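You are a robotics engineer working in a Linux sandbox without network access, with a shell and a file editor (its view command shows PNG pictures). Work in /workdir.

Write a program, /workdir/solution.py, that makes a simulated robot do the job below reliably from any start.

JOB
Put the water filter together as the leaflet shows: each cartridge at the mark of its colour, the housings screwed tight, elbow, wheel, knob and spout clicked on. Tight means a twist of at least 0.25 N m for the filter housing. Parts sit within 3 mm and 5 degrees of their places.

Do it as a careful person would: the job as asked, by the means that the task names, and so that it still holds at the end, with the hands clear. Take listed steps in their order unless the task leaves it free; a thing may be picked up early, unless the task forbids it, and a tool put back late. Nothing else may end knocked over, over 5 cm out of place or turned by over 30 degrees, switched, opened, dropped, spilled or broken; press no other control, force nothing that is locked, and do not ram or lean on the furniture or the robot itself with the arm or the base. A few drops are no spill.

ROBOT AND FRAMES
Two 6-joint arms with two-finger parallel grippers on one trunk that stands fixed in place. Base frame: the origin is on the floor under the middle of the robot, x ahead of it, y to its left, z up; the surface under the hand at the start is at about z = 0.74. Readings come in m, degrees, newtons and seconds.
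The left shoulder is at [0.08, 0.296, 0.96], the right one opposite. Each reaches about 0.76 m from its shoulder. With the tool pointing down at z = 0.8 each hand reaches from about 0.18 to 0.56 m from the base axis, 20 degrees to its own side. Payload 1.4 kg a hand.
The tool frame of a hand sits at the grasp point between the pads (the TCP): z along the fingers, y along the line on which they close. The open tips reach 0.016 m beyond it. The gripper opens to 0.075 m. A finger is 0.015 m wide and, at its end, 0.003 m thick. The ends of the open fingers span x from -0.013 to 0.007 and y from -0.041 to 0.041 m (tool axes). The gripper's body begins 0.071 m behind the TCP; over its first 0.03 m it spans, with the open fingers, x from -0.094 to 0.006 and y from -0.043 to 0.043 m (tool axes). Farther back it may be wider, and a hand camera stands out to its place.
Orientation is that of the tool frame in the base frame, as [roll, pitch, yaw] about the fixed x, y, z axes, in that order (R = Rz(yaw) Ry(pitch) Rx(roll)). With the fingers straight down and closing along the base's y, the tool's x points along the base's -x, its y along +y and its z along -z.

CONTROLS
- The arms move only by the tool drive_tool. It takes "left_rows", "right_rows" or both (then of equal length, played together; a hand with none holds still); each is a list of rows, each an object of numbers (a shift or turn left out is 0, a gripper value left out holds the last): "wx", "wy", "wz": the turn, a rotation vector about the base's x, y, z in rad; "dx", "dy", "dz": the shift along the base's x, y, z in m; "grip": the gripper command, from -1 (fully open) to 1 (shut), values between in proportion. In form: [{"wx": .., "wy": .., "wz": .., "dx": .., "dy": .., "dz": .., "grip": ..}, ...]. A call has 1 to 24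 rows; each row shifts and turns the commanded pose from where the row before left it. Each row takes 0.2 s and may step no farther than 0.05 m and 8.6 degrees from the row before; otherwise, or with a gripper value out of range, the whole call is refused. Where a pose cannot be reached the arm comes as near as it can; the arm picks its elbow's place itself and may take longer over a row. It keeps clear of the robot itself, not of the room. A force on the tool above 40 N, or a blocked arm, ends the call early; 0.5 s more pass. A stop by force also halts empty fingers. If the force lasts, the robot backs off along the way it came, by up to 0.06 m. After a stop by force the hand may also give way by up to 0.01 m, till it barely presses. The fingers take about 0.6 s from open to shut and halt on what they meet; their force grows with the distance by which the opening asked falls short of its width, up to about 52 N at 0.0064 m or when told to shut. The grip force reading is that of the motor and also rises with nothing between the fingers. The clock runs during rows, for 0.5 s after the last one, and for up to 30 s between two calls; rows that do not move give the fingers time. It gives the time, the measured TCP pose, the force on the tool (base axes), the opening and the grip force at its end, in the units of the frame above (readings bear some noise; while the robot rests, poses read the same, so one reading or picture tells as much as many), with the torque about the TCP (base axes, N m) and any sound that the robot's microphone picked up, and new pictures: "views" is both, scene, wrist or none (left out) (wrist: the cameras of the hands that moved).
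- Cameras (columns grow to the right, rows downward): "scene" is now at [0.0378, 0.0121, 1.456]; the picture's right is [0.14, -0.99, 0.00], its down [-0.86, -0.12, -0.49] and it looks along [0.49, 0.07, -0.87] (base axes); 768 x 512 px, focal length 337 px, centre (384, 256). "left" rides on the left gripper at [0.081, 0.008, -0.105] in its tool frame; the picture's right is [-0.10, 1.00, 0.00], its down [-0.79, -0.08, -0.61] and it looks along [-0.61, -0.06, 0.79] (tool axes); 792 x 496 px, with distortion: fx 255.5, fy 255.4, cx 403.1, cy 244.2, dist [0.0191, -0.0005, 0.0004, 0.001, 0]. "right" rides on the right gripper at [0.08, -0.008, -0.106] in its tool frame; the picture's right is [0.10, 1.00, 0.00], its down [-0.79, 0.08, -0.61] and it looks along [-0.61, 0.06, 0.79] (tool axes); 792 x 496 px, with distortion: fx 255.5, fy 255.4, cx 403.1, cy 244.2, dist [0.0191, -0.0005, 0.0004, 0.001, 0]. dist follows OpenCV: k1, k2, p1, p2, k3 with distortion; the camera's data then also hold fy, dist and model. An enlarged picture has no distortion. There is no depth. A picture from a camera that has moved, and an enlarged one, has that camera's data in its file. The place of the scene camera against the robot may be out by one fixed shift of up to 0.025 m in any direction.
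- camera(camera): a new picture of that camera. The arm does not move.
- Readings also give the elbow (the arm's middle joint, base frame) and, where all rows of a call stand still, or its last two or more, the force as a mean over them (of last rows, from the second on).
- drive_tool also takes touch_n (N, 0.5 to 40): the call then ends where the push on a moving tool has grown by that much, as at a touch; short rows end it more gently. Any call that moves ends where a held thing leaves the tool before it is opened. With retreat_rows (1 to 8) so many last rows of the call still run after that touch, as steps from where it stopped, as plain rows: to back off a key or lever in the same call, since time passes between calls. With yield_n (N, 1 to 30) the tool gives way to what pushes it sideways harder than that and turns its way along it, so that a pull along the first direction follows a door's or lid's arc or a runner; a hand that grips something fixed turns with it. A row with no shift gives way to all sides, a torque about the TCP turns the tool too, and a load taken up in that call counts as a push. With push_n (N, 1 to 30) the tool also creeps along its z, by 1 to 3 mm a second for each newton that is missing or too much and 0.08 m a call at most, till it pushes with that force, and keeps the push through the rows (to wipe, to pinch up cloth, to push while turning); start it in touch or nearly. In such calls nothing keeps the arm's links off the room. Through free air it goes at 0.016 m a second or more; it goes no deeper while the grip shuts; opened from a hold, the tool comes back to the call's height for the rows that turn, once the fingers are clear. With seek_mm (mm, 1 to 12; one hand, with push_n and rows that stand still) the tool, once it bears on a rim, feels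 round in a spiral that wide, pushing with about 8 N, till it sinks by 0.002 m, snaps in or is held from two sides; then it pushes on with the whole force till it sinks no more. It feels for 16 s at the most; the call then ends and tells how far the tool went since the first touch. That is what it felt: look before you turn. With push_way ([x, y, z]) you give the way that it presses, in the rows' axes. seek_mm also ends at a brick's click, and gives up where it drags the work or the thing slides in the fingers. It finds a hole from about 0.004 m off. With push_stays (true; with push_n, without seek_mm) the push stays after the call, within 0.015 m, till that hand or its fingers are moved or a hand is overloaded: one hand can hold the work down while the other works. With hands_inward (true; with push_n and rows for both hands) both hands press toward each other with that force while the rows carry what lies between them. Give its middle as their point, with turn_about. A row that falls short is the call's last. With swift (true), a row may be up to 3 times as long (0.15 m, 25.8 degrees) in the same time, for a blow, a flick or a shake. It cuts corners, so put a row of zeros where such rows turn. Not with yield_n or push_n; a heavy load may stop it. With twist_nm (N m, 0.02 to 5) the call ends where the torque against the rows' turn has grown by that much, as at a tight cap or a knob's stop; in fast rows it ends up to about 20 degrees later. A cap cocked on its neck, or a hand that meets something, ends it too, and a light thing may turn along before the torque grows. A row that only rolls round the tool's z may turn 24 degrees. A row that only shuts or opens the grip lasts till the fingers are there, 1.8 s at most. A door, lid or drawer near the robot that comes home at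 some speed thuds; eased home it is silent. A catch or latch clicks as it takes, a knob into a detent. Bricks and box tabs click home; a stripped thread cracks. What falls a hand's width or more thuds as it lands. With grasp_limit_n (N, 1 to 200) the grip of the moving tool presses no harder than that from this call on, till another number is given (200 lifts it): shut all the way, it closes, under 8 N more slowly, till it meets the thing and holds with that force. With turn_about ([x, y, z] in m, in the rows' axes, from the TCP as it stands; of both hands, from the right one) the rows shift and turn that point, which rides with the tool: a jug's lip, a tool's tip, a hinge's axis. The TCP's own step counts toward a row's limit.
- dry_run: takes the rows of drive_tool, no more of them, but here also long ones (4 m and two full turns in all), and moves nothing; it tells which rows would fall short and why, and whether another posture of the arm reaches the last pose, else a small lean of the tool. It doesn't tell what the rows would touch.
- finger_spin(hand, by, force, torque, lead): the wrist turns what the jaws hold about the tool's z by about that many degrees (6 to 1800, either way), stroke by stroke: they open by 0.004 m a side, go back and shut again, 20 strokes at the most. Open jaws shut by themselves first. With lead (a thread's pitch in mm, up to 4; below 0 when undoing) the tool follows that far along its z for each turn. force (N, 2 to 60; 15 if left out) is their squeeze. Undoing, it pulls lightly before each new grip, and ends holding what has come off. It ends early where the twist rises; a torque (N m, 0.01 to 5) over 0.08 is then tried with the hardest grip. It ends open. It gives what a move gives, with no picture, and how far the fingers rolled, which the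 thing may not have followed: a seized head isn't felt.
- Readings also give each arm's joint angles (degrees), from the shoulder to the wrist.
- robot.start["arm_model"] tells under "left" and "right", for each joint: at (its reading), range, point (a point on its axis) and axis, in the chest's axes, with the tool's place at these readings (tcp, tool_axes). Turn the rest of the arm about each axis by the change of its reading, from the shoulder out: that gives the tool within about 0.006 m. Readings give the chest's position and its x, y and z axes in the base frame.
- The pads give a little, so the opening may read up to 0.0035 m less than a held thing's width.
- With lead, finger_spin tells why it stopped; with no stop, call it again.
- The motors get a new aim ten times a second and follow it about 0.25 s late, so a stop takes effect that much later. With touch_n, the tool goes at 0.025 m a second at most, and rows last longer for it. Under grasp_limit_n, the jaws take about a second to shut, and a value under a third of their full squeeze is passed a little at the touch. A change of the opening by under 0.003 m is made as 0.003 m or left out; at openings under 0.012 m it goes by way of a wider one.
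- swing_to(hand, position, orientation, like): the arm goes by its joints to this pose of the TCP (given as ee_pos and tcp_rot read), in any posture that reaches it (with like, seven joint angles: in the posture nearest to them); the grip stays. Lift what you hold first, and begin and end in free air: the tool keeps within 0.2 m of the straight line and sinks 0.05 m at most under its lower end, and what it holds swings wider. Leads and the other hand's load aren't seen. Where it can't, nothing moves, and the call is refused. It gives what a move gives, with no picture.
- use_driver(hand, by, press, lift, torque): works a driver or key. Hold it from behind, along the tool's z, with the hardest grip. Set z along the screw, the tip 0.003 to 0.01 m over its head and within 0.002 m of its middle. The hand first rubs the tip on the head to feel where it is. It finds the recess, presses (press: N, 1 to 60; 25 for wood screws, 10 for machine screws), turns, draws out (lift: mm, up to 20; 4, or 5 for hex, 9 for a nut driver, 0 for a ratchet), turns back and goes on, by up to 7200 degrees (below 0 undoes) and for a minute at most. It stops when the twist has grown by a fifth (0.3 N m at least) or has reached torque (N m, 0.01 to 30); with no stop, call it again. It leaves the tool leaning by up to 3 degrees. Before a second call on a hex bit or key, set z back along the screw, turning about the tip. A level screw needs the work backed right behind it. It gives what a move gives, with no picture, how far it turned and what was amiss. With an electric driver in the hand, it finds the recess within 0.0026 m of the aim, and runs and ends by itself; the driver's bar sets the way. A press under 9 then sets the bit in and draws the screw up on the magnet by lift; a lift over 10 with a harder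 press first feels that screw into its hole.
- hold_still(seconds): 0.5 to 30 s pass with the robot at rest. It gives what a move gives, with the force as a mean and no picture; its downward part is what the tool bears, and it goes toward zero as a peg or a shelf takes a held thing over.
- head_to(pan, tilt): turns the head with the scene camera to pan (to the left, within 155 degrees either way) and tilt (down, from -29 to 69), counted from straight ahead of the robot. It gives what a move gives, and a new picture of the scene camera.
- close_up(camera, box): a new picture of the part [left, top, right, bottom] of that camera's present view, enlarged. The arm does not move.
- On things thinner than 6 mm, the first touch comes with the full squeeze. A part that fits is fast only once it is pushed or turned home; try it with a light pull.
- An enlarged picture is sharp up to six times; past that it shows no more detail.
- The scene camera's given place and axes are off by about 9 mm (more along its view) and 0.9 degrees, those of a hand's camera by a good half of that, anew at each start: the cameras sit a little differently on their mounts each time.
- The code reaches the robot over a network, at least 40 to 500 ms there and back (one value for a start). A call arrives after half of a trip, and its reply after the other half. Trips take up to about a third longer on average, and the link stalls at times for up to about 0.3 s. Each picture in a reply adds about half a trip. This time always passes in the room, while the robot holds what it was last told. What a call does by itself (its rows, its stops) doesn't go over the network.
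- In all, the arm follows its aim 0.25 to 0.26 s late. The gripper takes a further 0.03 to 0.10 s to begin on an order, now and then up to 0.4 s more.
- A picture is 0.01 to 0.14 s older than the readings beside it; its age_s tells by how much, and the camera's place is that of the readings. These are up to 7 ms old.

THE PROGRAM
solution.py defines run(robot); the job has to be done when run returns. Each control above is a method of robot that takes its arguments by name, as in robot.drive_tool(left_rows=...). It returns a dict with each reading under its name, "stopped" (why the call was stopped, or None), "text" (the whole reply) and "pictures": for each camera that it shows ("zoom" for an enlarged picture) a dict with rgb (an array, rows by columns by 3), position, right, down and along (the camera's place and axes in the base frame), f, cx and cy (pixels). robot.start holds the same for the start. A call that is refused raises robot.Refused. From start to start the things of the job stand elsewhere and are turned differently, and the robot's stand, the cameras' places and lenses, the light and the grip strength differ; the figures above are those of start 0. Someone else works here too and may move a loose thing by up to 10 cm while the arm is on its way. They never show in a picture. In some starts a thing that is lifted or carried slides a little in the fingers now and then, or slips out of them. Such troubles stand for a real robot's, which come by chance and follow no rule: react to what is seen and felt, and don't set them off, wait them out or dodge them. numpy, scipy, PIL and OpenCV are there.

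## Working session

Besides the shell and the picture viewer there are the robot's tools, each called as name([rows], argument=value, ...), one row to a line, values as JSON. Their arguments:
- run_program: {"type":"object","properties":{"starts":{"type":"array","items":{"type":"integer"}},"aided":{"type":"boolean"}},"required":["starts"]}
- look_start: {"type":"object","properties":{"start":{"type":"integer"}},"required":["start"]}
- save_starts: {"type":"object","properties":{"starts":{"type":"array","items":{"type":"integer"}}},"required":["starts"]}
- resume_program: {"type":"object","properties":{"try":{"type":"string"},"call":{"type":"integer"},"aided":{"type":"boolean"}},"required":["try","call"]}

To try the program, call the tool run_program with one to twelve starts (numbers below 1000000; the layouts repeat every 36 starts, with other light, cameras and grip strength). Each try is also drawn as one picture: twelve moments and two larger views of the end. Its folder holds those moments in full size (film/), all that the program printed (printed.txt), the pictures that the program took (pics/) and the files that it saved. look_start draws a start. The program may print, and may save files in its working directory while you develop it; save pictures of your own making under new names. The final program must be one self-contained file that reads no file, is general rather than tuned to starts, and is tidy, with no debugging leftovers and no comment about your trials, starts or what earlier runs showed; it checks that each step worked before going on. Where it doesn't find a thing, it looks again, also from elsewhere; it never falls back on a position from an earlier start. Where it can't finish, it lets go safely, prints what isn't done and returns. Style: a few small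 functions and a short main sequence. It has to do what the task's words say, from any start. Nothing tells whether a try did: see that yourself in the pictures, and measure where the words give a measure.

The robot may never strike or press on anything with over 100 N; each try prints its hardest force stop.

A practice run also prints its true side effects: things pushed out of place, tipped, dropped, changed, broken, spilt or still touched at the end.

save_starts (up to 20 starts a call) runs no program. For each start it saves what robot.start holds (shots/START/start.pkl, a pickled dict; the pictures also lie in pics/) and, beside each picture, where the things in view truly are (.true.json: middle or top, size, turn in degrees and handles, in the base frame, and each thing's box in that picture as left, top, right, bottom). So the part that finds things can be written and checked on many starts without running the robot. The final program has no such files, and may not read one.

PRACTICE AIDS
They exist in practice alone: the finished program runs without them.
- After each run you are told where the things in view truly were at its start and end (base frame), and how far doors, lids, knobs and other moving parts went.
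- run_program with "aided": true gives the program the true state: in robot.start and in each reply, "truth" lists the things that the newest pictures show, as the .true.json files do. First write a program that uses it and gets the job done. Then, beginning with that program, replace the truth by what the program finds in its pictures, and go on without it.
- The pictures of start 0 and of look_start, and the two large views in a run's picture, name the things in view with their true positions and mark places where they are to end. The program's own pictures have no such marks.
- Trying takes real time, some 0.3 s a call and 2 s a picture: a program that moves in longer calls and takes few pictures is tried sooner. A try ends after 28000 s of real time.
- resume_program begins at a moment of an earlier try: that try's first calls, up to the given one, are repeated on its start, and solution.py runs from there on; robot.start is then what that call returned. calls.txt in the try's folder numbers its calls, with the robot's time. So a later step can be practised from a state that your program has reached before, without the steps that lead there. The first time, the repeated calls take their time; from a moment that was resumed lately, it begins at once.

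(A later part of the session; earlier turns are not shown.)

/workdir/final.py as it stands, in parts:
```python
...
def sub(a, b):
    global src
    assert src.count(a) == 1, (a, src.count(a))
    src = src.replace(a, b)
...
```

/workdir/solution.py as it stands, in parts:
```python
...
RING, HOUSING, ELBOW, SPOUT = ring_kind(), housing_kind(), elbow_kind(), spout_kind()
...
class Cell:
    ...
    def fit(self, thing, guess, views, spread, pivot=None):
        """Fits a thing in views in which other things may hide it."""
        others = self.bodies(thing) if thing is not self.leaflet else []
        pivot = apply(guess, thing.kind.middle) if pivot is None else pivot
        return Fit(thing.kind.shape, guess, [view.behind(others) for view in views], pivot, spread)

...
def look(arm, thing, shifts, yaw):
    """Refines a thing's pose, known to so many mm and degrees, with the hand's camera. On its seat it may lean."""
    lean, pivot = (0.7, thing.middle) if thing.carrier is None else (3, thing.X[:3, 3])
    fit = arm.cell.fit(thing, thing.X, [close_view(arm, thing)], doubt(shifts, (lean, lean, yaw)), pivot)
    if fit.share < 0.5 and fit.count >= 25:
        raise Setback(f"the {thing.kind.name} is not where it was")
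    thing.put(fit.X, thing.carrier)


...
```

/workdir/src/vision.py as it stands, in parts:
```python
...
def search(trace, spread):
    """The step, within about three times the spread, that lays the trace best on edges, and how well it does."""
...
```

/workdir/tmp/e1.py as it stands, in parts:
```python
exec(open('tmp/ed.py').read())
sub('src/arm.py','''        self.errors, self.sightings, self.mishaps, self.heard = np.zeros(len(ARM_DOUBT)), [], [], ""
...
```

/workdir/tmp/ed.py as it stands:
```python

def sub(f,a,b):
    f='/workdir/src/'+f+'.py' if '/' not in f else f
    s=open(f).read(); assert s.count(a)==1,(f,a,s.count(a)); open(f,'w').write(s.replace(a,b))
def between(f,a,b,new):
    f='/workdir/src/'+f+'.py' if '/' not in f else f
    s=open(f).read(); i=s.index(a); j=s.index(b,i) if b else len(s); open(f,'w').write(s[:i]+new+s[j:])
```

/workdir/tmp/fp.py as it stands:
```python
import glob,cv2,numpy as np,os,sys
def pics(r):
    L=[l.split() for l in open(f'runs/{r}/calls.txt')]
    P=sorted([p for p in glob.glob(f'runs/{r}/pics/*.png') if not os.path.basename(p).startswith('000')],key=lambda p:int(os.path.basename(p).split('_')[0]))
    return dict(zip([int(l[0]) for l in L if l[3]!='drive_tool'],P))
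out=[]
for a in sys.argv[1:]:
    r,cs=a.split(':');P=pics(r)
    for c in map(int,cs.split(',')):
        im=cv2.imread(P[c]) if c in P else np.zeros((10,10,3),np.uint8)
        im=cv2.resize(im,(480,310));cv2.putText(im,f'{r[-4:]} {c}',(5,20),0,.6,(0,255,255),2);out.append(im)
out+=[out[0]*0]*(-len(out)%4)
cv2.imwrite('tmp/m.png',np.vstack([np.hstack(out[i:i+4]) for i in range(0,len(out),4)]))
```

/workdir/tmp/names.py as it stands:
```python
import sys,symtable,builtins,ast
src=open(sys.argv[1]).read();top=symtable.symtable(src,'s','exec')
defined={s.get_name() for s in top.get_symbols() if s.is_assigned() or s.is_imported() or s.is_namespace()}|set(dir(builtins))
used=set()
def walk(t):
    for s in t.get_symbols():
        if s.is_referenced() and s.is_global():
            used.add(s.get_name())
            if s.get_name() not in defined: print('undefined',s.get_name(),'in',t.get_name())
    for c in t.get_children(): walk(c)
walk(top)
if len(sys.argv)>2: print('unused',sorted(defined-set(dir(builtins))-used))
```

run_program(starts=[2012,2013,2014,2015,2016,2017,2018,2019,2020,2021,2022,2023])

```text
start 2012: the program ran to its end; ended at 1871 s after 1405 calls; force stops 0; side effects: none; picture: runs/046_start2012/film.png
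truly, at the start (base frame, m): filter base middle [0.62, 0.054, 0.769], turned 84.0 degrees; sealing ring middle [0.469, 0.072, 0.756], turned -84.0 degrees; sediment cartridge middle [0.626, 0.365, 0.785], turned -110.0 degrees; sealing ring middle [0.478, -0.017, 0.756], turned -84.0 degrees; carbon cartridge middle [0.657, 0.471, 0.785], turned 108.0 degrees; sealing ring middle [0.487, -0.107, 0.756], turned -84.0 degrees; mineral cartridge middle [0.527, 0.335, 0.785], turned 100.0 degrees; filter housing middle [0.627, -0.212, 0.8], turned -77.0 degrees; filter housing middle [0.407, -0.329, 0.768], turned 169.0 degrees; filter housing middle [0.525, -0.353, 0.768], turned 34.0 degrees; inlet elbow middle [0.491, 0.206, 0.749], turned 128.0 degrees; month wheel middle [0.481, 0.278, 0.746], turned -151.0 degrees; flow knob middle [0.336, -0.155, 0.751], turned -115.0 degrees; swan neck spout middle [0.73, -0.299, 0.829], turned 9.0 degrees; seal rest middle [0.478, -0.017, 0.747], turned -84.0 degrees; spout block middle [0.724, -0.257, 0.757], turned -81.0 degrees
truly, at the end (base frame, m): filter base middle [0.621, 0.054, 0.769], turned 84.0 degrees; sealing ring middle [0.627, 0.124, 0.777], turned -105.0 degrees; sediment cartridge middle [0.611, -0.046, 0.82], turned -139.0 degrees; sealing ring middle [0.619, 0.039, 0.777], turned -113.0 degrees; carbon cartridge middle [0.619, 0.039, 0.82], turned 67.0 degrees; sealing ring middle [0.611, -0.046, 0.777], turned -70.0 degrees; mineral cartridge middle [0.627, 0.123, 0.82], turned 98.0 degrees; filter housing middle [0.628, 0.124, 0.839], turned -35.0 degrees; filter housing middle [0.611, -0.046, 0.839], turned -82.0 degrees; filter housing middle [0.619, 0.039, 0.839], turned -173.0 degrees; inlet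 elbow middle [0.575, -0.12, 0.792], turned 84.0 degrees; month wheel middle [0.632, -0.118, 0.782], turned -178.0 degrees; flow knob middle [0.664, 0.21, 0.786], turned -67.0 degrees; swan neck spout middle [0.644, 0.212, 0.86], turned 84.0 degrees
Trying again: the left arm was stopped: stopped in row 6 (left hand): the held thing left the tool; the commanded pose is now the measured one.
The water filter is put together.

start 2013: the program ran to its end; ended at 2184 s after 1339 calls; force stops 0; side effects: none; picture: runs/046_start2013/film.png
truly, at the start (base frame, m): filter base middle [0.611, 0.028, 0.769], turned 87.0 degrees; sealing ring middle [0.478, 0.185, 0.756], turned -107.0 degrees; sediment cartridge middle [0.636, 0.266, 0.785], turned -95.0 degrees; sealing ring middle [0.452, 0.099, 0.756], turned -107.0 degrees; carbon cartridge middle [0.627, 0.409, 0.785], turned -48.0 degrees; sealing ring middle [0.426, 0.013, 0.756], turned -107.0 degrees; mineral cartridge middle [0.494, 0.464, 0.785], turned 47.0 degrees; filter housing middle [0.521, -0.257, 0.768], turned 107.0 degrees; filter housing middle [0.387, -0.28, 0.768], turned 26.0 degrees; filter housing middle [0.503, -0.441, 0.768], turned -155.0 degrees; inlet elbow middle [0.533, 0.336, 0.749], turned 35.0 degrees; month wheel middle [0.386, 0.312, 0.746], turned 145.0 degrees; flow knob middle [0.47, -0.099, 0.751], turned 9.0 degrees; swan neck spout middle [0.72, -0.301, 0.829], turned 32.0 degrees
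truly, at the end (base frame, m): filter base middle [0.612, 0.028, 0.769], turned 87.0 degrees; sealing ring middle [0.615, 0.098, 0.777], turned -113.0 degrees; sediment cartridge middle [0.607, -0.071, 0.82], turned -121.0 degrees; sealing ring middle [0.61, 0.013, 0.777], turned -114.0 degrees; carbon cartridge middle [0.611, 0.013, 0.82], turned -87.0 degrees; sealing ring middle [0.606, -0.071, 0.777], turned -137.0 degrees; mineral cartridge middle [0.615, 0.098, 0.82], turned 12.0 degrees; filter housing middle [0.611, 0.013, 0.839], turned -151.0 degrees; filter housing middle [0.615, 0.098, 0.839], turned -135.0 degrees; filter housing middle [0.606, -0.071, 0.839], turned 123.0 degrees; inlet elbow middle [0.574, -0.147, 0.792], turned 89.0 degrees; month wheel middle [0.63, -0.143, 0.782], turned 128.0 degrees; flow knob middle [0.648, 0.187, 0.786], turned 39.0 degrees; swan neck spout middle [0.628, 0.188, 0.86], turned 87.0 degrees
Trying again: the right arm was stopped: stopped in row 5 (right hand): the held thing left the tool; the commanded pose is now the measured one.
The water filter is put together.

start 2014: the program ran to its end; ended at 1722 s after 1254 calls; force stops 0; side effects: none; picture: runs/046_start2014/film.png
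truly, at the start (base frame, m): filter base middle [0.494, 0.079, 0.769], turned -87.0 degrees; sealing ring middle [0.285, 0.205, 0.756], turned -80.0 degrees; sediment cartridge middle [0.557, 0.333, 0.785], turned -157.0 degrees; sealing ring middle [0.302, 0.117, 0.756], turned -80.0 degrees; carbon cartridge middle [0.647, 0.38, 0.785], turned 109.0 degrees; sealing ring middle [0.318, 0.028, 0.756], turned -80.0 degrees; mineral cartridge middle [0.415, 0.419, 0.785], turned 154.0 degrees; filter housing middle [0.341, -0.168, 0.768], turned -23.0 degrees; filter housing middle [0.244, -0.296, 0.768], turned 151.0 degrees; filter housing middle [0.391, -0.393, 0.768], turned 85.0 degrees; inlet elbow middle [0.384, 0.345, 0.749], turned 120.0 degrees; month wheel middle [0.233, 0.344, 0.746], turned -35.0 degrees; flow knob middle [0.22, -0.197, 0.751], turned -116.0 degrees; swan neck spout middle [0.528, -0.229, 0.829], turned -10.0 degrees; seal rest middle [0.302, 0.117, 0.747], turned -80.0 degrees; spout block middle [0.535, -0.187, 0.757], turned -100.0 degrees
truly, at the end (base frame, m): filter base middle [0.494, 0.079, 0.769], turned -87.0 degrees; sealing ring middle [0.489, 0.179, 0.777], turned -89.0 degrees; sediment cartridge middle [0.489, 0.179, 0.82], turned -177.0 degrees; sealing ring middle [0.493, 0.095, 0.777], turned -150.0 degrees; carbon cartridge middle [0.493, 0.094, 0.82], turned 79.0 degrees; sealing ring middle [0.496, 0.009, 0.777], turned -162.0 degrees; mineral cartridge middle [0.497, 0.009, 0.82], turned 103.0 degrees; filter housing middle [0.489, 0.179, 0.839], turned -170.0 degrees; filter housing middle [0.493, 0.094, 0.839], turned -166.0 degrees; filter housing middle [0.497, 0.009, 0.839], turned -155.0 degrees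; inlet elbow middle [0.513, 0.257, 0.792], turned -87.0 degrees; month wheel middle [0.457, 0.247, 0.781], turned 8.0 degrees; flow knob middle [0.474, -0.082, 0.786], turned -11.0 degrees; swan neck spout middle [0.495, -0.08, 0.86], turned -89.0 degrees
The water filter is put together.

start 2015: the program ran to its end; ended at 1612 s after 1200 calls; force stops 0; side effects: none; picture: runs/046_start2015/film.png
truly, at the start (base frame, m): filter base middle [0.554, -0.049, 0.769], turned -89.0 degrees; sealing ring middle [0.365, 0.049, 0.756], turned -72.0 degrees; sediment cartridge middle [0.661, 0.184, 0.785], turned -179.0 degrees; sealing ring middle [0.394, -0.037, 0.756], turned -72.0 degrees; carbon cartridge middle [0.686, 0.285, 0.785], turned -91.0 degrees; sealing ring middle [0.422, -0.122, 0.756], turned -72.0 degrees; mineral cartridge middle [0.383, 0.278, 0.785], turned 8.0 degrees; filter housing middle [0.406, -0.31, 0.768], turned -82.0 degrees; filter housing middle [0.34, -0.453, 0.768], turned -37.0 degrees; filter housing middle [0.535, -0.493, 0.768], turned 9.0 degrees; inlet elbow middle [0.506, 0.209, 0.749], turned -59.0 degrees; month wheel middle [0.328, 0.184, 0.746], turned -67.0 degrees; flow knob middle [0.328, -0.228, 0.751], turned -99.0 degrees; swan neck spout middle [0.599, -0.352, 0.829], turned -4.0 degrees; seal rest middle [0.394, -0.037, 0.747], turned -72.0 degrees; spout block middle [0.602, -0.31, 0.757], turned -94.0 degrees
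truly, at the end (base frame, m): filter base middle [0.554, -0.05, 0.769], turned -89.0 degrees; sealing ring middle [0.551, 0.05, 0.777], turned -48.0 degrees; sediment cartridge middle [0.551, 0.051, 0.82], turned 166.0 degrees; sealing ring middle [0.553, -0.035, 0.777], turned -64.0 degrees; carbon cartridge middle [0.553, -0.034, 0.82], turned -123.0 degrees; sealing ring middle [0.555, -0.12, 0.777], turned -69.0 degrees; mineral cartridge middle [0.556, -0.12, 0.82], turned -40.0 degrees; filter housing middle [0.552, 0.05, 0.839], turned -163.0 degrees; filter housing middle [0.554, -0.035, 0.839], turned 169.0 degrees; filter housing middle [0.556, -0.12, 0.839], turned -162.0 degrees; inlet elbow middle [0.578, 0.128, 0.792], turned -89.0 degrees; month wheel middle [0.522, 0.12, 0.782], turned 47.0 degrees; flow knob middle [0.529, -0.21, 0.786], turned -120.0 degrees; swan neck spout middle [0.55, -0.209, 0.86], turned -90.0 degrees
Trying again: the elbow is not where it was.
The water filter is put together.

start 2016: the program ran to its end; ended at 1824 s after 1299 calls; force stops 0; side effects: none; picture: runs/046_start2016/film.png
truly, at the start (base frame, m): filter base middle [0.539, 0.164, 0.769], turned -102.0 degrees; sealing ring middle [0.361, 0.284, 0.756], turned -88.0 degrees; sediment cartridge middle [0.681, 0.314, 0.785], turned 174.0 degrees; sealing ring middle [0.363, 0.194, 0.756], turned -88.0 degrees; carbon cartridge middle [0.542, 0.433, 0.785], turned 151.0 degrees; sealing ring middle [0.366, 0.104, 0.756], turned -88.0 degrees; mineral cartridge middle [0.384, 0.499, 0.785], turned 166.0 degrees; filter housing middle [0.453, -0.138, 0.768], turned -99.0 degrees; filter housing middle [0.311, -0.211, 0.768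], turned -63.0 degrees; filter housing middle [0.504, -0.37, 0.768], turned -15.0 degrees; inlet elbow middle [0.411, 0.426, 0.749], turned 93.0 degrees; month wheel middle [0.277, 0.304, 0.746], turned 21.0 degrees; flow knob middle [0.357, -0.064, 0.751], turned -175.0 degrees; swan neck spout middle [0.587, -0.159, 0.829], turned 11.0 degrees; seal rest middle [0.363, 0.194, 0.747], turned -88.0 degrees; spout block middle [0.579, -0.118, 0.757], turned -79.0 degrees
truly, at the end (base frame, m): filter base middle [0.539, 0.163, 0.769], turned -102.0 degrees; sealing ring middle [0.56, 0.26, 0.777], turned -98.0 degrees; sediment cartridge middle [0.559, 0.261, 0.82], turned 174.0 degrees; sealing ring middle [0.542, 0.177, 0.777], turned -9.0 degrees; carbon cartridge middle [0.541, 0.178, 0.82], turned 122.0 degrees; sealing ring middle [0.524, 0.095, 0.777], turned -10.0 degrees; mineral cartridge middle [0.524, 0.095, 0.82], turned 113.0 degrees; filter housing middle [0.559, 0.261, 0.839], turned 179.0 degrees; filter housing middle [0.542, 0.178, 0.839], turned 17.0 degrees; filter housing middle [0.524, 0.095, 0.839], turned -167.0 degrees; inlet elbow middle [0.603, 0.331, 0.792], turned -102.0 degrees; month wheel middle [0.547, 0.335, 0.782], turned 132.0 degrees; flow knob middle [0.478, 0.012, 0.786], turned -155.0 degrees; swan neck spout middle [0.498, 0.008, 0.86], turned -102.0 degrees
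Trying again: the housing is not where it was.
Trying again: the right arm was stopped: stopped in row 6 (right hand): the held thing left the tool; the commanded pose is now the measured one.
The water filter is put together.

start 2017: the program ran to its end; ended at 1577 s after 1149 calls; force stops 0; side effects: none; picture: runs/046_start2017/film.png
truly, at the start (base frame, m): filter base middle [0.595, 0.123, 0.769], turned 99.0 degrees; sealing ring middle [0.423, 0.207, 0.756], turned -94.0 degrees; sediment cartridge middle [0.402, 0.329, 0.785], turned 64.0 degrees; sealing ring middle [0.417, 0.117, 0.756], turned -94.0 degrees; carbon cartridge middle [0.606, 0.408, 0.785], turned -69.0 degrees; sealing ring middle [0.411, 0.027, 0.756], turned -94.0 degrees; mineral cartridge middle [0.359, 0.534, 0.785], turned 111.0 degrees; filter housing middle [0.419, -0.092, 0.768], turned -11.0 degrees; filter housing middle [0.314, -0.239, 0.768], turned 95.0 degrees; filter housing middle [0.465, -0.211, 0.768], turned 91.0 degrees; inlet elbow middle [0.357, 0.401, 0.749], turned 28.0 degrees; month wheel middle [0.319, 0.3, 0.746], turned -91.0 degrees; flow knob middle [0.319, 0.057, 0.751], turned 145.0 degrees; swan neck spout middle [0.586, -0.245, 0.829], turned 9.0 degrees; seal rest middle [0.417, 0.117, 0.747], turned -94.0 degrees; spout block middle [0.58, -0.204, 0.757], turned -81.0 degrees
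truly, at the end (base frame, m): filter base middle [0.595, 0.123, 0.769], turned 99.0 degrees; sealing ring middle [0.584, 0.193, 0.777], turned -96.0 degrees; sediment cartridge middle [0.611, 0.024, 0.82], turned 28.0 degrees; sealing ring middle [0.597, 0.109, 0.777], turned -106.0 degrees; carbon cartridge middle [0.597, 0.108, 0.82], turned -103.0 degrees; sealing ring middle [0.611, 0.024, 0.777], turned -107.0 degrees; mineral cartridge middle [0.584, 0.192, 0.82], turned 53.0 degrees; filter housing middle [0.584, 0.192, 0.839], turned -154.0 degrees; filter housing middle [0.61, 0.024, 0.839], turned -159.0 degrees; filter housing middle [0.597, 0.108, 0.839], turned -148.0 degrees; inlet elbow middle [0.595, -0.056, 0.792], turned 97.0 degrees; month wheel middle [0.649, -0.04, 0.782], turned -127.0 degrees; flow knob middle [0.597, 0.285, 0.786], turned -175.0 degrees; swan neck spout middle [0.577, 0.282, 0.86], turned 99.0 degrees
Trying again: the spout is not where it was.
The water filter is put together.

start 2018: the program ran to its end; ended at 1670 s after 1250 calls; force stops 0; side effects: none; picture: runs/046_start2018/film.png
truly, at the start (base frame, m): filter base middle [0.534, 0.142, 0.769], turned -84.0 degrees; sealing ring middle [0.381, 0.18, 0.756], turned -88.0 degrees; sediment cartridge middle [0.497, 0.436, 0.785], turned -1.0 degrees; sealing ring middle [0.383, 0.09, 0.756], turned -88.0 degrees; carbon cartridge middle [0.616, 0.415, 0.785], turned -62.0 degrees; sealing ring middle [0.386, 0.0, 0.756], turned -88.0 degrees; mineral cartridge middle [0.445, 0.558, 0.785], turned 61.0 degrees; filter housing middle [0.485, -0.13, 0.768], turned 165.0 degrees; filter housing middle [0.325, -0.348, 0.768], turned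 163.0 degrees; filter housing middle [0.548, -0.315, 0.768], turned 140.0 degrees; inlet elbow middle [0.359, 0.351, 0.749], turned 9.0 degrees; month wheel middle [0.402, 0.269, 0.746], turned 48.0 degrees; flow knob middle [0.317, 0.035, 0.751], turned -40.0 degrees; swan neck spout middle [0.656, -0.209, 0.829], turned 21.0 degrees
truly, at the end (base frame, m): filter base middle [0.534, 0.142, 0.769], turned -84.0 degrees; sealing ring middle [0.524, 0.242, 0.777], turned -94.0 degrees; sediment cartridge middle [0.525, 0.241, 0.82], turned -25.0 degrees; sealing ring middle [0.532, 0.157, 0.777], turned -101.0 degrees; carbon cartridge middle [0.533, 0.157, 0.82], turned -95.0 degrees; sealing ring middle [0.541, 0.072, 0.777], turned -111.0 degrees; mineral cartridge middle [0.541, 0.073, 0.82], turned 5.0 degrees; filter housing middle [0.524, 0.242, 0.839], turned 90.0 degrees; filter housing middle [0.541, 0.072, 0.839], turned 102.0 degrees; filter housing middle [0.533, 0.157, 0.839], turned 166.0 degrees; inlet elbow middle [0.545, 0.321, 0.792], turned -85.0 degrees; month wheel middle [0.489, 0.308, 0.782], turned 78.0 degrees; flow knob middle [0.522, -0.02, 0.786], turned -60.0 degrees; swan neck spout middle [0.542, -0.018, 0.86], turned -84.0 degrees
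Trying again: the housing is not where it was.
The water filter is put together.

start 2019: the program ran to its end; ended at 2021 s after 1190 calls; force stops 0; side effects: none; picture: runs/046_start2019/film.png
truly, at the start (base frame, m): filter base middle [0.534, -0.054, 0.769], turned -90.0 degrees; sealing ring middle [0.321, 0.057, 0.756], turned -102.0 degrees; sediment cartridge middle [0.398, 0.162, 0.785], turned -159.0 degrees; sealing ring middle [0.303, -0.031, 0.756], turned -102.0 degrees; carbon cartridge middle [0.658, 0.319, 0.785], turned 18.0 degrees; sealing ring middle [0.285, -0.119, 0.756], turned -102.0 degrees; mineral cartridge middle [0.434, 0.369, 0.785], turned 78.0 degrees; filter housing middle [0.475, -0.373, 0.768], turned 94.0 degrees; filter housing middle [0.256, -0.481, 0.768], turned 69.0 degrees; filter housing middle [0.5, -0.515, 0.768], turned -9.0 degrees; inlet elbow middle [0.435, 0.301, 0.749], turned 80.0 degrees; month wheel middle [0.381, 0.269, 0.746], turned -148.0 degrees; flow knob middle [0.314, -0.235, 0.751], turned -50.0 degrees; swan neck spout middle [0.617, -0.413, 0.829], turned 25.0 degrees; seal rest middle [0.303, -0.031, 0.747], turned -102.0 degrees; spout block middle [0.599, -0.374, 0.757], turned -65.0 degrees
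truly, at the end (base frame, m): filter base middle [0.533, -0.054, 0.769], turned -90.0 degrees; sealing ring middle [0.533, 0.047, 0.777], turned -124.0 degrees; sediment cartridge middle [0.534, 0.045, 0.82], turned -166.0 degrees; sealing ring middle [0.533, -0.038, 0.777], turned -146.0 degrees; carbon cartridge middle [0.533, -0.039, 0.82], turned -19.0 degrees; sealing ring middle [0.534, -0.123, 0.777], turned -63.0 degrees; mineral cartridge middle [0.533, -0.124, 0.82], turned 22.0 degrees; filter housing middle [0.534, 0.046, 0.839], turned -167.0 degrees; filter housing middle [0.533, -0.124, 0.839], turned -169.0 degrees; filter housing middle [0.533, -0.039, 0.839], turned -157.0 degrees; inlet elbow middle [0.562, 0.123, 0.792], turned -90.0 degrees; month wheel middle [0.506, 0.116, 0.782], turned -74.0 degrees; flow knob middle [0.505, -0.214, 0.786], turned -69.0 degrees; swan neck spout middle [0.525, -0.213, 0.86], turned -91.0 degrees
The water filter is put together.

start 2020: the program ran to its end; ended at 1852 s after 1253 calls; force stops 0; side effects: none; picture: runs/046_start2020/film.png
truly, at the start (base frame, m): filter base middle [0.487, 0.159, 0.769], turned -93.0 degrees; sealing ring middle [0.243, 0.209, 0.756], turned -92.0 degrees; sediment cartridge middle [0.465, 0.428, 0.785], turned -130.0 degrees; sealing ring middle [0.24, 0.119, 0.756], turned -92.0 degrees; carbon cartridge middle [0.364, 0.493, 0.785], turned 157.0 degrees; sealing ring middle [0.237, 0.029, 0.756], turned -92.0 degrees; mineral cartridge middle [0.366, 0.569, 0.785], turned -3.0 degrees; filter housing middle [0.368, -0.03, 0.8], turned -95.0 degrees; filter housing middle [0.271, -0.291, 0.768], turned -176.0 degrees; filter housing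 middle [0.275, -0.171, 0.768], turned 149.0 degrees; inlet elbow middle [0.349, 0.272, 0.749], turned -138.0 degrees; month wheel middle [0.324, 0.372, 0.746], turned -90.0 degrees; flow knob middle [0.293, -0.066, 0.751], turned -48.0 degrees; swan neck spout middle [0.548, -0.218, 0.829], turned 36.0 degrees; seal rest middle [0.24, 0.119, 0.747], turned -92.0 degrees; spout block middle [0.523, -0.184, 0.757], turned -54.0 degrees
truly, at the end (base frame, m): filter base middle [0.487, 0.158, 0.769], turned -94.0 degrees; sealing ring middle [0.492, 0.258, 0.777], turned 3.0 degrees; sediment cartridge middle [0.492, 0.258, 0.82], turned -151.0 degrees; sealing ring middle [0.487, 0.174, 0.777], turned 21.0 degrees; carbon cartridge middle [0.488, 0.173, 0.82], turned 106.0 degrees; sealing ring middle [0.482, 0.088, 0.777], turned 47.0 degrees; mineral cartridge middle [0.483, 0.088, 0.82], turned -82.0 degrees; filter housing middle [0.493, 0.258, 0.839], turned -57.0 degrees; filter housing middle [0.483, 0.089, 0.839], turned -147.0 degrees; filter housing middle [0.488, 0.173, 0.839], turned -142.0 degrees; inlet elbow middle [0.526, 0.334, 0.792], turned -93.0 degrees; month wheel middle [0.469, 0.33, 0.782], turned -49.0 degrees; flow knob middle [0.449, 0.0, 0.786], turned -25.0 degrees; swan neck spout middle [0.469, 0.0, 0.86], turned -94.0 degrees
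The water filter is put together.

start 2021: the program ran to its end; ended at 2067 s after 1306 calls; force stops 0; side effects: none; picture: runs/046_start2021/film.png
truly, at the start (base frame, m): filter base middle [0.591, -0.001, 0.769], turned -75.0 degrees; sealing ring middle [0.407, 0.125, 0.756], turned -92.0 degrees; sediment cartridge middle [0.698, 0.33, 0.785], turned -166.0 degrees; sealing ring middle [0.404, 0.035, 0.756], turned -92.0 degrees; carbon cartridge middle [0.688, 0.444, 0.785], turned -141.0 degrees; sealing ring middle [0.4, -0.055, 0.756], turned -92.0 degrees; mineral cartridge middle [0.478, 0.399, 0.785], turned -86.0 degrees; filter housing middle [0.543, -0.295, 0.8], turned -87.0 degrees; filter housing middle [0.38, -0.418, 0.768], turned -161.0 degrees; filter housing middle [0.51, -0.431, 0.768], turned -70.0 degrees; inlet elbow middle [0.65, 0.269, 0.749], turned -35.0 degrees; month wheel middle [0.436, 0.317, 0.746], turned 10.0 degrees; flow knob middle [0.397, -0.254, 0.751], turned -50.0 degrees; swan neck spout middle [0.646, -0.32, 0.829], turned -36.0 degrees; seal rest middle [0.404, 0.035, 0.747], turned -92.0 degrees
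truly, at the end (base frame, m): filter base middle [0.592, -0.001, 0.769], turned -75.0 degrees; sealing ring middle [0.567, 0.096, 0.777], turned -111.0 degrees; sediment cartridge middle [0.566, 0.096, 0.82], turned 169.0 degrees; sealing ring middle [0.588, 0.013, 0.777], turned -118.0 degrees; carbon cartridge middle [0.588, 0.013, 0.82], turned 179.0 degrees; sealing ring middle [0.61, -0.068, 0.777], turned -71.0 degrees; mineral cartridge middle [0.61, -0.068, 0.82], turned -134.0 degrees; filter housing middle [0.567, 0.096, 0.839], turned -69.0 degrees; filter housing middle [0.61, -0.069, 0.839], turned -172.0 degrees; filter housing middle [0.588, 0.014, 0.839], turned 171.0 degrees; inlet elbow middle [0.574, 0.178, 0.792], turned -74.0 degrees; month wheel middle [0.522, 0.156, 0.782], turned -22.0 degrees; flow knob middle [0.606, -0.163, 0.786], turned -40.0 degrees; swan neck spout middle [0.625, -0.156, 0.86], turned -78.0 degrees
The water filter is put together.

start 2022: the program ran to its end; ended at 2175 s after 1218 calls; force stops 0; side effects: none; picture: runs/046_start2022/film.png
truly, at the start (base frame, m): filter base middle [0.567, 0.006, 0.769], turned 85.0 degrees; sealing ring middle [0.377, 0.051, 0.756], turned -85.0 degrees; sediment cartridge middle [0.733, 0.173, 0.785], turned -127.0 degrees; sealing ring middle [0.385, -0.039, 0.756], turned -85.0 degrees; carbon cartridge middle [0.684, 0.353, 0.785], turned 49.0 degrees; sealing ring middle [0.393, -0.129, 0.756], turned -85.0 degrees; mineral cartridge middle [0.462, 0.311, 0.785], turned -146.0 degrees; filter housing middle [0.647, -0.254, 0.8], turned -94.0 degrees; filter housing middle [0.363, -0.488, 0.768], turned -62.0 degrees; filter housing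 middle [0.469, -0.555, 0.768], turned 104.0 degrees; inlet elbow middle [0.59, 0.298, 0.749], turned 162.0 degrees; month wheel middle [0.406, 0.141, 0.746], turned 159.0 degrees; flow knob middle [0.361, -0.267, 0.751], turned -81.0 degrees; swan neck spout middle [0.63, -0.386, 0.829], turned 6.0 degrees; seal rest middle [0.385, -0.039, 0.747], turned -85.0 degrees; spout block middle [0.626, -0.344, 0.757], turned -84.0 degrees
truly, at the end (base frame, m): filter base middle [0.567, 0.006, 0.769], turned 85.0 degrees; sealing ring middle [0.573, 0.076, 0.777], turned -112.0 degrees; sediment cartridge middle [0.558, -0.094, 0.82], turned -134.0 degrees; sealing ring middle [0.566, -0.009, 0.777], turned -61.0 degrees; carbon cartridge middle [0.565, -0.009, 0.82], turned 27.0 degrees; sealing ring middle [0.558, -0.094, 0.777], turned -71.0 degrees; mineral cartridge middle [0.573, 0.076, 0.82], turned -174.0 degrees; filter housing middle [0.574, 0.076, 0.839], turned -68.0 degrees; filter housing middle [0.566, -0.009, 0.839], turned -19.0 degrees; filter housing middle [0.558, -0.094, 0.839], turned -95.0 degrees; inlet elbow middle [0.523, -0.168, 0.792], turned 85.0 degrees; month wheel middle [0.579, -0.166, 0.782], turned -179.0 degrees; flow knob middle [0.61, 0.163, 0.786], turned -35.0 degrees; swan neck spout middle [0.59, 0.165, 0.86], turned 85.0 degrees
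Trying again: the housing is not where it was.
Trying again: the spout is not where it was.
The water filter is put together.

start 2023: the program ran to its end; ended at 1801 s after 1138 calls; force stops 0; side effects: none; picture: runs/046_start2023/film.png
truly, at the start (base frame, m): filter base middle [0.56, -0.023, 0.769], turned 87.0 degrees; sealing ring middle [0.373, 0.073, 0.756], turned -96.0 degrees; sediment cartridge middle [0.589, 0.25, 0.785], turned -45.0 degrees; sealing ring middle [0.364, -0.017, 0.756], turned -96.0 degrees; carbon cartridge middle [0.609, 0.385, 0.785], turned 173.0 degrees; sealing ring middle [0.354, -0.106, 0.756], turned -96.0 degrees; mineral cartridge middle [0.508, 0.267, 0.785], turned -164.0 degrees; filter housing middle [0.408, -0.269, 0.768], turned -39.0 degrees; filter housing middle [0.285, -0.438, 0.768], turned -30.0 degrees; filter housing middle [0.455, -0.414, 0.768], turned -7.0 degrees; inlet elbow middle [0.406, 0.164, 0.749], turned 85.0 degrees; month wheel middle [0.257, 0.235, 0.746], turned -152.0 degrees; flow knob middle [0.273, -0.147, 0.751], turned 32.0 degrees; swan neck spout middle [0.606, -0.359, 0.829], turned 15.0 degrees; seal rest middle [0.364, -0.017, 0.747], turned -96.0 degrees; spout block middle [0.595, -0.318, 0.757], turned -75.0 degrees
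truly, at the end (base frame, m): filter base middle [0.56, -0.023, 0.769], turned 87.0 degrees; sealing ring middle [0.563, 0.047, 0.777], turned -112.0 degrees; sediment cartridge middle [0.555, -0.123, 0.82], turned -77.0 degrees; sealing ring middle [0.559, -0.038, 0.777], turned -137.0 degrees; carbon cartridge middle [0.559, -0.038, 0.82], turned 133.0 degrees; sealing ring middle [0.556, -0.123, 0.777], turned -36.0 degrees; mineral cartridge middle [0.563, 0.047, 0.82], turned 172.0 degrees; filter housing middle [0.563, 0.047, 0.839], turned -166.0 degrees; filter housing middle [0.555, -0.123, 0.839], turned -169.0 degrees; filter housing middle [0.559, -0.038, 0.839], turned 152.0 degrees; inlet elbow middle [0.524, -0.199, 0.792], turned 86.0 degrees; month wheel middle [0.58, -0.194, 0.782], turned -162.0 degrees; flow knob middle [0.595, 0.136, 0.786], turned 91.0 degrees; swan neck spout middle [0.575, 0.137, 0.86], turned 87.0 degrees
Trying again: the spout is not where it was.
The water filter is put together.
```

```bash
cd /workdir; for r in runs/046_start*; do echo $r $(grep head_to $r/calls.txt | awk '$1>120{printf "%s ", $1}'); done; python - <<'EOF'
import glob
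for s in (2012,2013,2015,2016,2017,2018,2022,2023):
    L=[l.split() for l in open(f'runs/046_start{s}/calls.txt')]
    k=''.join({'drive_tool':'d','close_up':'c','camera':'C','head_to':'H'}[l[3]] for l in L)
    import re
    print(s,[(m.start()+1,len(m.group())) for m in re.finditer('c{4,}',k) if m.start()>120], len(k))
EOF
```

```text
runs/046_start2012 416 419
runs/046_start2013 468 471
runs/046_start2014
runs/046_start2015 183 885 888
runs/046_start2016 621 624 646 649
runs/046_start2017
runs/046_start2018 694 697
runs/046_start2019
runs/046_start2020
runs/046_start2021
runs/046_start2022 594 597
runs/046_start2023
2012 [(138, 18), (217, 17), (257, 16), (317, 15), (378, 14), (406, 10), (464, 13), (660, 9), (870, 8), (1060, 7), (1153, 9), (1239, 5), (1293, 4)] 1405
2013 [(127, 18), (193, 17), (234, 16), (306, 15), (368, 14), (430, 13), (459, 9), (606, 9), (780, 8), (970, 7), (1068, 9), (1151, 5), (1204, 4)] 1339
2015 [(122, 18), (163, 17), (224, 16), (291, 15), (352, 14), (413, 13), (560, 9), (707, 8), (859, 7), (877, 8), (966, 9), (1016, 5), (1066, 4)] 1200
2016 [(128, 18), (176, 17), (234, 16), (292, 15), (352, 14), (432, 13), (597, 9), (611, 10), (638, 8), (776, 8), (912, 7), (1042, 9), (1093, 5), (1143, 4)] 1299
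2017 [(124, 18), (163, 17), (202, 16), (261, 15), (319, 14), (375, 13), (520, 9), (669, 8), (846, 7), (869, 6), (917, 9), (973, 5), (1023, 4), (1039, 4)] 1149
2018 [(162, 17), (201, 16), (259, 15), (317, 14), (376, 13), (509, 9), (671, 8), (685, 9), (840, 7), (963, 9), (1012, 5), (1063, 4)] 1250
2022 [(125, 18), (164, 17), (242, 16), (309, 15), (367, 14), (424, 13), (569, 9), (584, 10), (732, 8), (869, 7), (966, 9), (1018, 5), (1075, 4), (1094, 4)] 1218
2023 [(126, 18), (166, 17), (208, 16), (268, 15), (327, 14), (384, 13), (527, 9), (670, 8), (804, 7), (895, 9), (945, 5), (995, 4), (1013, 4)] 1138
```

```bash
cd /workdir && python - <<'EOF'
import re
for s,a,b in ((2017,1020,1050),(2022,1072,1105),(2023,992,1025),(2012,390,420),(2013,442,472),(2016,595,650)):
    L=[l.split() for l in open(f'runs/046_start{s}/calls.txt')]
    print(s,' '.join(f"{l[0]}{ {'drive_tool':'d','close_up':'c','camera':'C','head_to':'H'}[l[3]]}" for l in L[a:b]))
EOF
```

```text
2017 1021d 1022d 1023c 1024c 1025c 1026c 1027d 1028d 1029d 1030c 1031d 1032c 1033d 1034d 1035d 1036d 1037d 1038d 1039c 1040c 1041c 1042c 1043d 1044d 1045d 1046c 1047d 1048c 1049d 1050d
2022 1073d 1074d 1075c 1076c 1077c 1078c 1079d 1080d 1081d 1082d 1083d 1084c 1085d 1086c 1087d 1088d 1089d 1090d 1091d 1092d 1093d 1094c 1095c 1096c 1097c 1098d 1099d 1100d 1101c 1102d 1103c 1104d 1105d
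2023 993d 994d 995c 996c 997c 998c 999d 1000d 1001d 1002d 1003c 1004d 1005c 1006d 1007d 1008d 1009d 1010d 1011d 1012d 1013c 1014c 1015c 1016c 1017d 1018d 1019c 1020d 1021c 1022d 1023d 1024d 1025d
2012 391c 392d 393d 394c 395d 396c 397d 398d 399d 400d 401d 402d 403d 404d 405d 406c 407c 408c 409c 410c 411c 412c 413c 414c 415c 416H 417C 418c 419H 420d
2013 443d 444d 445d 446d 447c 448d 449c 450d 451d 452d 453d 454d 455d 456d 457d 458d 459c 460c 461c 462c 463c 464c 465c 466c 467c 468H 469C 470c 471H 472d
2016 596d 597c 598c 599c 600c 601c 602c 603c 604c 605c 606d 607d 608d 609c 610d 611c 612c 613c 614c 615c 616c 617c 618c 619c 620c 621H 622C 623c 624H 625d 626d 627c 628d 629c 630d 631d 632d 633d 634d 635d 636d 637d 638c 639c 640c 641c 642c 643c 644c 645c 646H 647C 648c 649H 650d
```

```bash
cd /workdir && python tmp/fp.py 046_start2017:1030,1032,1046,1048 046_start2022:1084,1086,1101,1103 046_start2023:1003,1005,1019,1021 046_start2012:396,418 046_start2013:449,470 046_start2016:609,623,629,648
```

```text
(no output)
```

View /workdir/tmp/m.png

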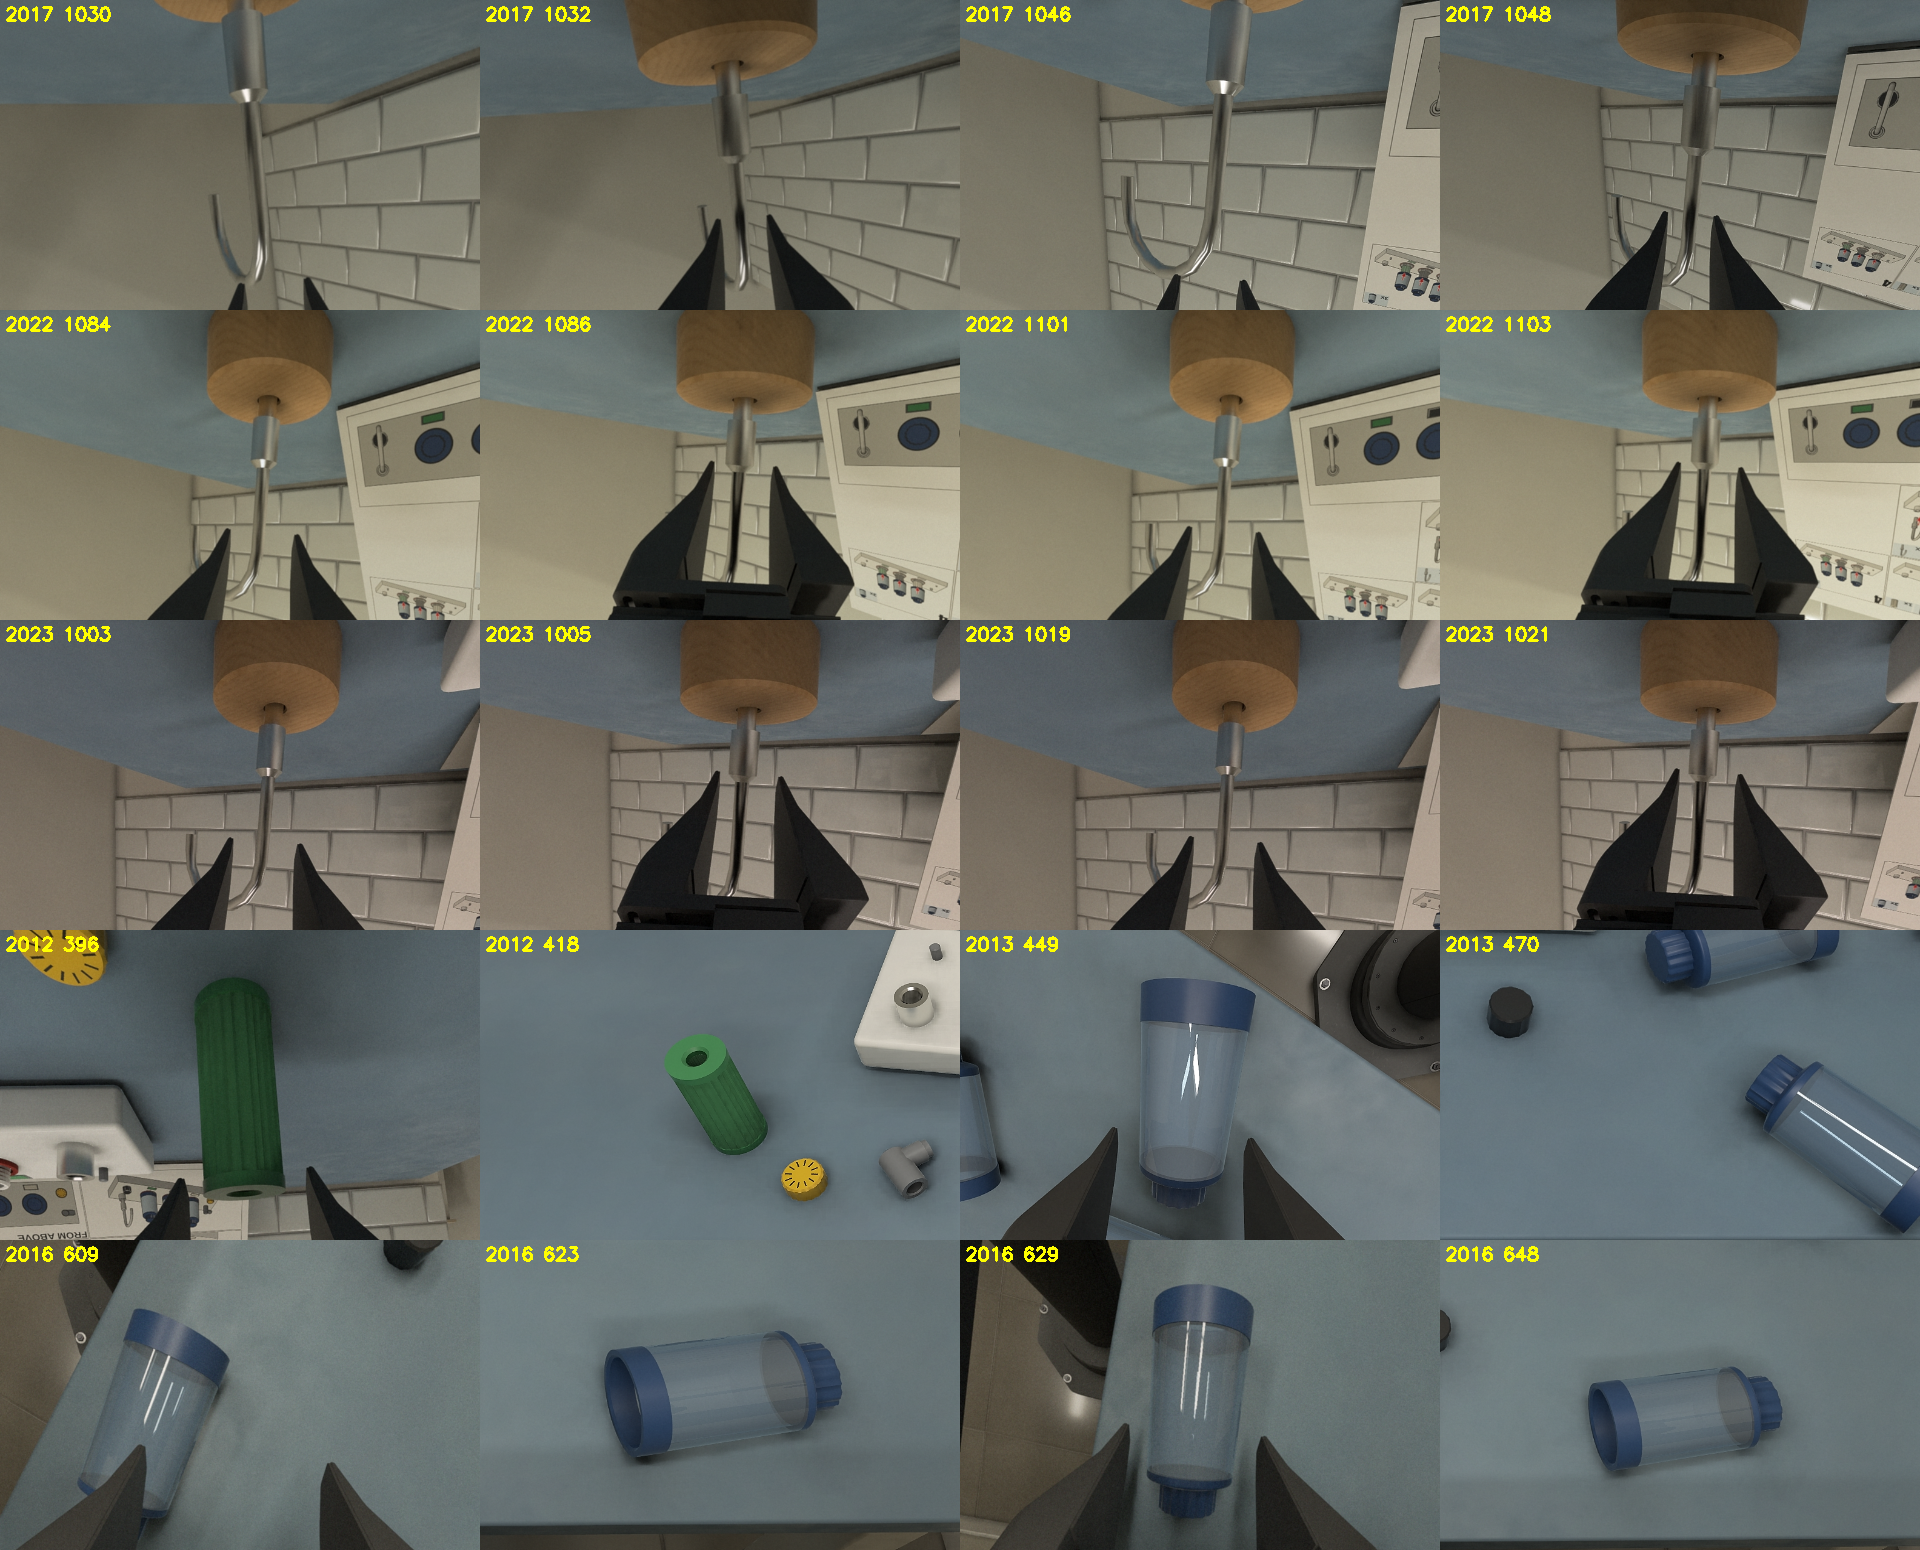

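```bash
cd /workdir && grep -h "spout is not where" runs/03[6-9]_start*/log.txt runs/04[013]_start*/log.txt | cut -c1-150; cat > tmp/t122.py <<'EOF'
import glob,re,numpy as np
A=[]
for r in sorted(glob.glob('runs/03[6-9]_start*')+glob.glob('runs/04[013]_start*')):
    try: L=open(r+'/log.txt').read().split('\n')
    except: continue
    seq=[]
    for l in L:
        m=re.search(r'fit look spout share ([\d.]+) n (\d+) at .* step \[([^\]]*)\] \[([^\]]*)\]',l)
        if m: seq.append((float(m[1]),int(m[2]),np.array(m[3].split(),float)))
        elif 'gripped spout' in l or 'SETBACK' in l:
            if len(seq)>=2: A.append((r[5:],seq[-2],seq[-1],'SETBACK' in l))
            seq=[]
print(len(A))
for k in (1,2): print(np.percentile([a[k][0] for a in A],[0,2,5,10,25,50,75]).round(2), np.percentile([a[k][1] for a in A],[0,10,50]))
for a in sorted(A,key=lambda a:a[2][0])[:22]: print(a[0],a[1][:2],a[2][:2],a[2][2],a[3])
for a in sorted(A,key=lambda a:a[1][0])[:8]: print(a[0],a[1][:2],a[2][:2],a[1][2],a[3])
EOF
python tmp/t122.py
```

```text
[1210 1724s] SETBACK Setback('the spout is not where it was') ['persist', 'mount', 'plug', 'take_again', 'take', 'approach', 'look']
245
[0.58 0.64 0.66 0.68 0.72 0.78 0.84] [107. 134. 163.]
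[0.51 0.53 0.56 0.59 0.66 0.75 0.81] [ 97. 113. 143.]
036_start359 (0.67, 136) (0.51, 125) [-0.18  0.26  1.21] False
036_start343 (0.68, 135) (0.52, 123) [-0.39 -0.68  1.26] False
037_start360 (0.66, 134) (0.52, 114) [-0.02  0.42  0.79] False
039_start453 (0.76, 134) (0.52, 111) [-0.57 -0.15  0.13] False
037_start362 (0.67, 138) (0.53, 117) [-0.1  0.1  1. ] False
038_start438 (0.7, 128) (0.53, 105) [-0.56 -1.07  0.6 ] False
039_start435 (0.82, 164) (0.53, 170) [0.79 0.6  0.02] False
037_start381 (0.79, 135) (0.54, 104) [-0.43 -0.49  0.34] False
040_start511 (0.69, 131) (0.54, 108) [-0.62 -0.76  0.77] False
037_start366 (0.65, 131) (0.56, 105) [-0.25 -1.    0.79] False
038_start437 (0.69, 202) (0.56, 150) [0.04 0.02 0.13] False
038_start453 (0.72, 132) (0.56, 109) [-0.93 -0.56  0.62] False
041_start504 (0.63, 136) (0.56, 119) [0.18 2.75 1.12] False
037_start361 (0.58, 138) (0.57, 125) [-0.77 -0.17 -0.08] False
039_start437 (0.69, 202) (0.57, 150) [ 0.31  0.26 -0.16] False
038_start435 (0.69, 199) (0.58, 175) [0.15 0.04 0.74] False
040_start503 (0.66, 139) (0.58, 114) [1.44 1.74 0.48] False
040_start508 (0.77, 186) (0.58, 146) [-0.03  0.47 -0.14] False
041_start521 (0.72, 128) (0.58, 106) [0.21 1.36 0.21] False
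043_start1049 (0.74, 187) (0.58, 144) [0.44 0.24 0.47] False
036_start332 (0.74, 136) (0.59, 148) [ 0.03 -0.09 -0.12] False
036_start358 (0.72, 137) (0.59, 123) [-0.31  0.14  0.47] False
037_start361 (0.58, 138) (0.57, 125) [-0.28 -1.98  0.54] False
041_start517 (0.6, 151) (0.75, 118) [-1.18  4.15  0.65] False
041_start520 (0.61, 173) (0.75, 142) [ 0.36 -2.28  0.43] False
037_start367 (0.62, 136) (0.6, 115) [ 1.92 -1.18  1.48] False
041_start504 (0.63, 136) (0.56, 119) [ 0.52 -1.63  0.11] False
036_start338 (0.64, 135) (0.6, 116) [ 1.39 -0.92  1.14] False
043_start1078 (0.64, 179) (0.83, 144) [-1.68  0.03  0.2 ] False
037_start366 (0.65, 131) (0.56, 105) [ 1.98 -1.16  1.51] False
```

```bash
cd /workdir && cat > tmp/t123.py <<'EOF'
import glob,re,numpy as np,collections
A=collections.defaultdict(list)
for r in sorted(glob.glob('runs/03[6-9]_start*')+glob.glob('runs/04[013]_start*')):
    try: L=open(r+'/log.txt').read().split('\n')
    except: continue
    best={}
    for l in L:
        m=re.search(r'^\[(\d+) .*fit (look|look_in_hand|look_at_base|inspect) ?(.*?) share ([\d.]+) n (\d+)',l)
        if m and int(m[5])>=25:
            k=(m[2],m[3].split()[-1] if m[3] else '',m[1]); best[k]=max(best.get(k,0),float(m[4]))
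    for k,v in best.items(): A[k[:2]].append(v)
for k in sorted(A):
    v=np.sort(A[k]); print(k,len(v),v[:14],np.percentile(v,[5,50]).round(2))
EOF
python tmp/t123.py
```

```text
('inspect', '') 216 [0.8  0.8  0.8  0.8  0.8  0.8  0.8  0.8  0.81 0.81 0.81 0.81 0.82 0.82] [0.81 0.9 ]
('look', 'base') 5980 [0.11 0.12 0.13 0.35 0.46 0.49 0.52 0.61 0.62 0.62 0.63 0.65 0.67 0.68] [0.84 0.93]
('look', 'cartridge') 724 [0.62 0.67 0.68 0.69 0.69 0.7  0.7  0.7  0.72 0.72 0.72 0.72 0.72 0.73] [0.78 0.92]
('look', 'elbow') 684 [0.   0.43 0.48 0.53 0.55 0.56 0.57 0.6  0.61 0.63 0.63 0.65 0.66 0.66] [0.76 0.93]
('look', 'housing') 2481 [0.01 0.02 0.04 0.05 0.05 0.06 0.06 0.06 0.09 0.18 0.56 0.58 0.59 0.6 ] [0.72 0.85]
('look', 'knob') 181 [0.   0.   0.01 0.68 0.72 0.73 0.73 0.75 0.76 0.77 0.77 0.77 0.78 0.78] [0.77 0.92]
('look', 'ring') 771 [0.62 0.63 0.65 0.66 0.66 0.68 0.68 0.68 0.68 0.69 0.69 0.7  0.71 0.71] [0.89 0.97]
('look', 'spout') 699 [0.44 0.51 0.52 0.52 0.52 0.52 0.53 0.53 0.53 0.54 0.54 0.56 0.56 0.56] [0.62 0.78]
('look', 'wheel') 214 [0.   0.   0.79 0.82 0.83 0.84 0.86 0.86 0.87 0.87 0.87 0.88 0.88 0.88] [0.88 0.95]
```

```bash
cd /workdir && python - <<'EOF'
exec(open('tmp/ed.py').read())
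sub('work','''    if fit.share < 0.5 and fit.count >= 25:
''','''    if fit.share < (0.4 if thing.kind is SPOUT else 0.5) and fit.count >= 25:
''')
EOF
python final.py && diff final_046.py solution.py; python tmp/names.py solution.py x; awk 'length>120' solution.py | wc -l; cp solution.py final_047.py
```

```text
1405c1405
<     if fit.share < 0.5 and fit.count >= 25:
---
>     if fit.share < (0.4 if thing.kind is SPOUT else 0.5) and fit.count >= 25:
unused ['run']
0
```

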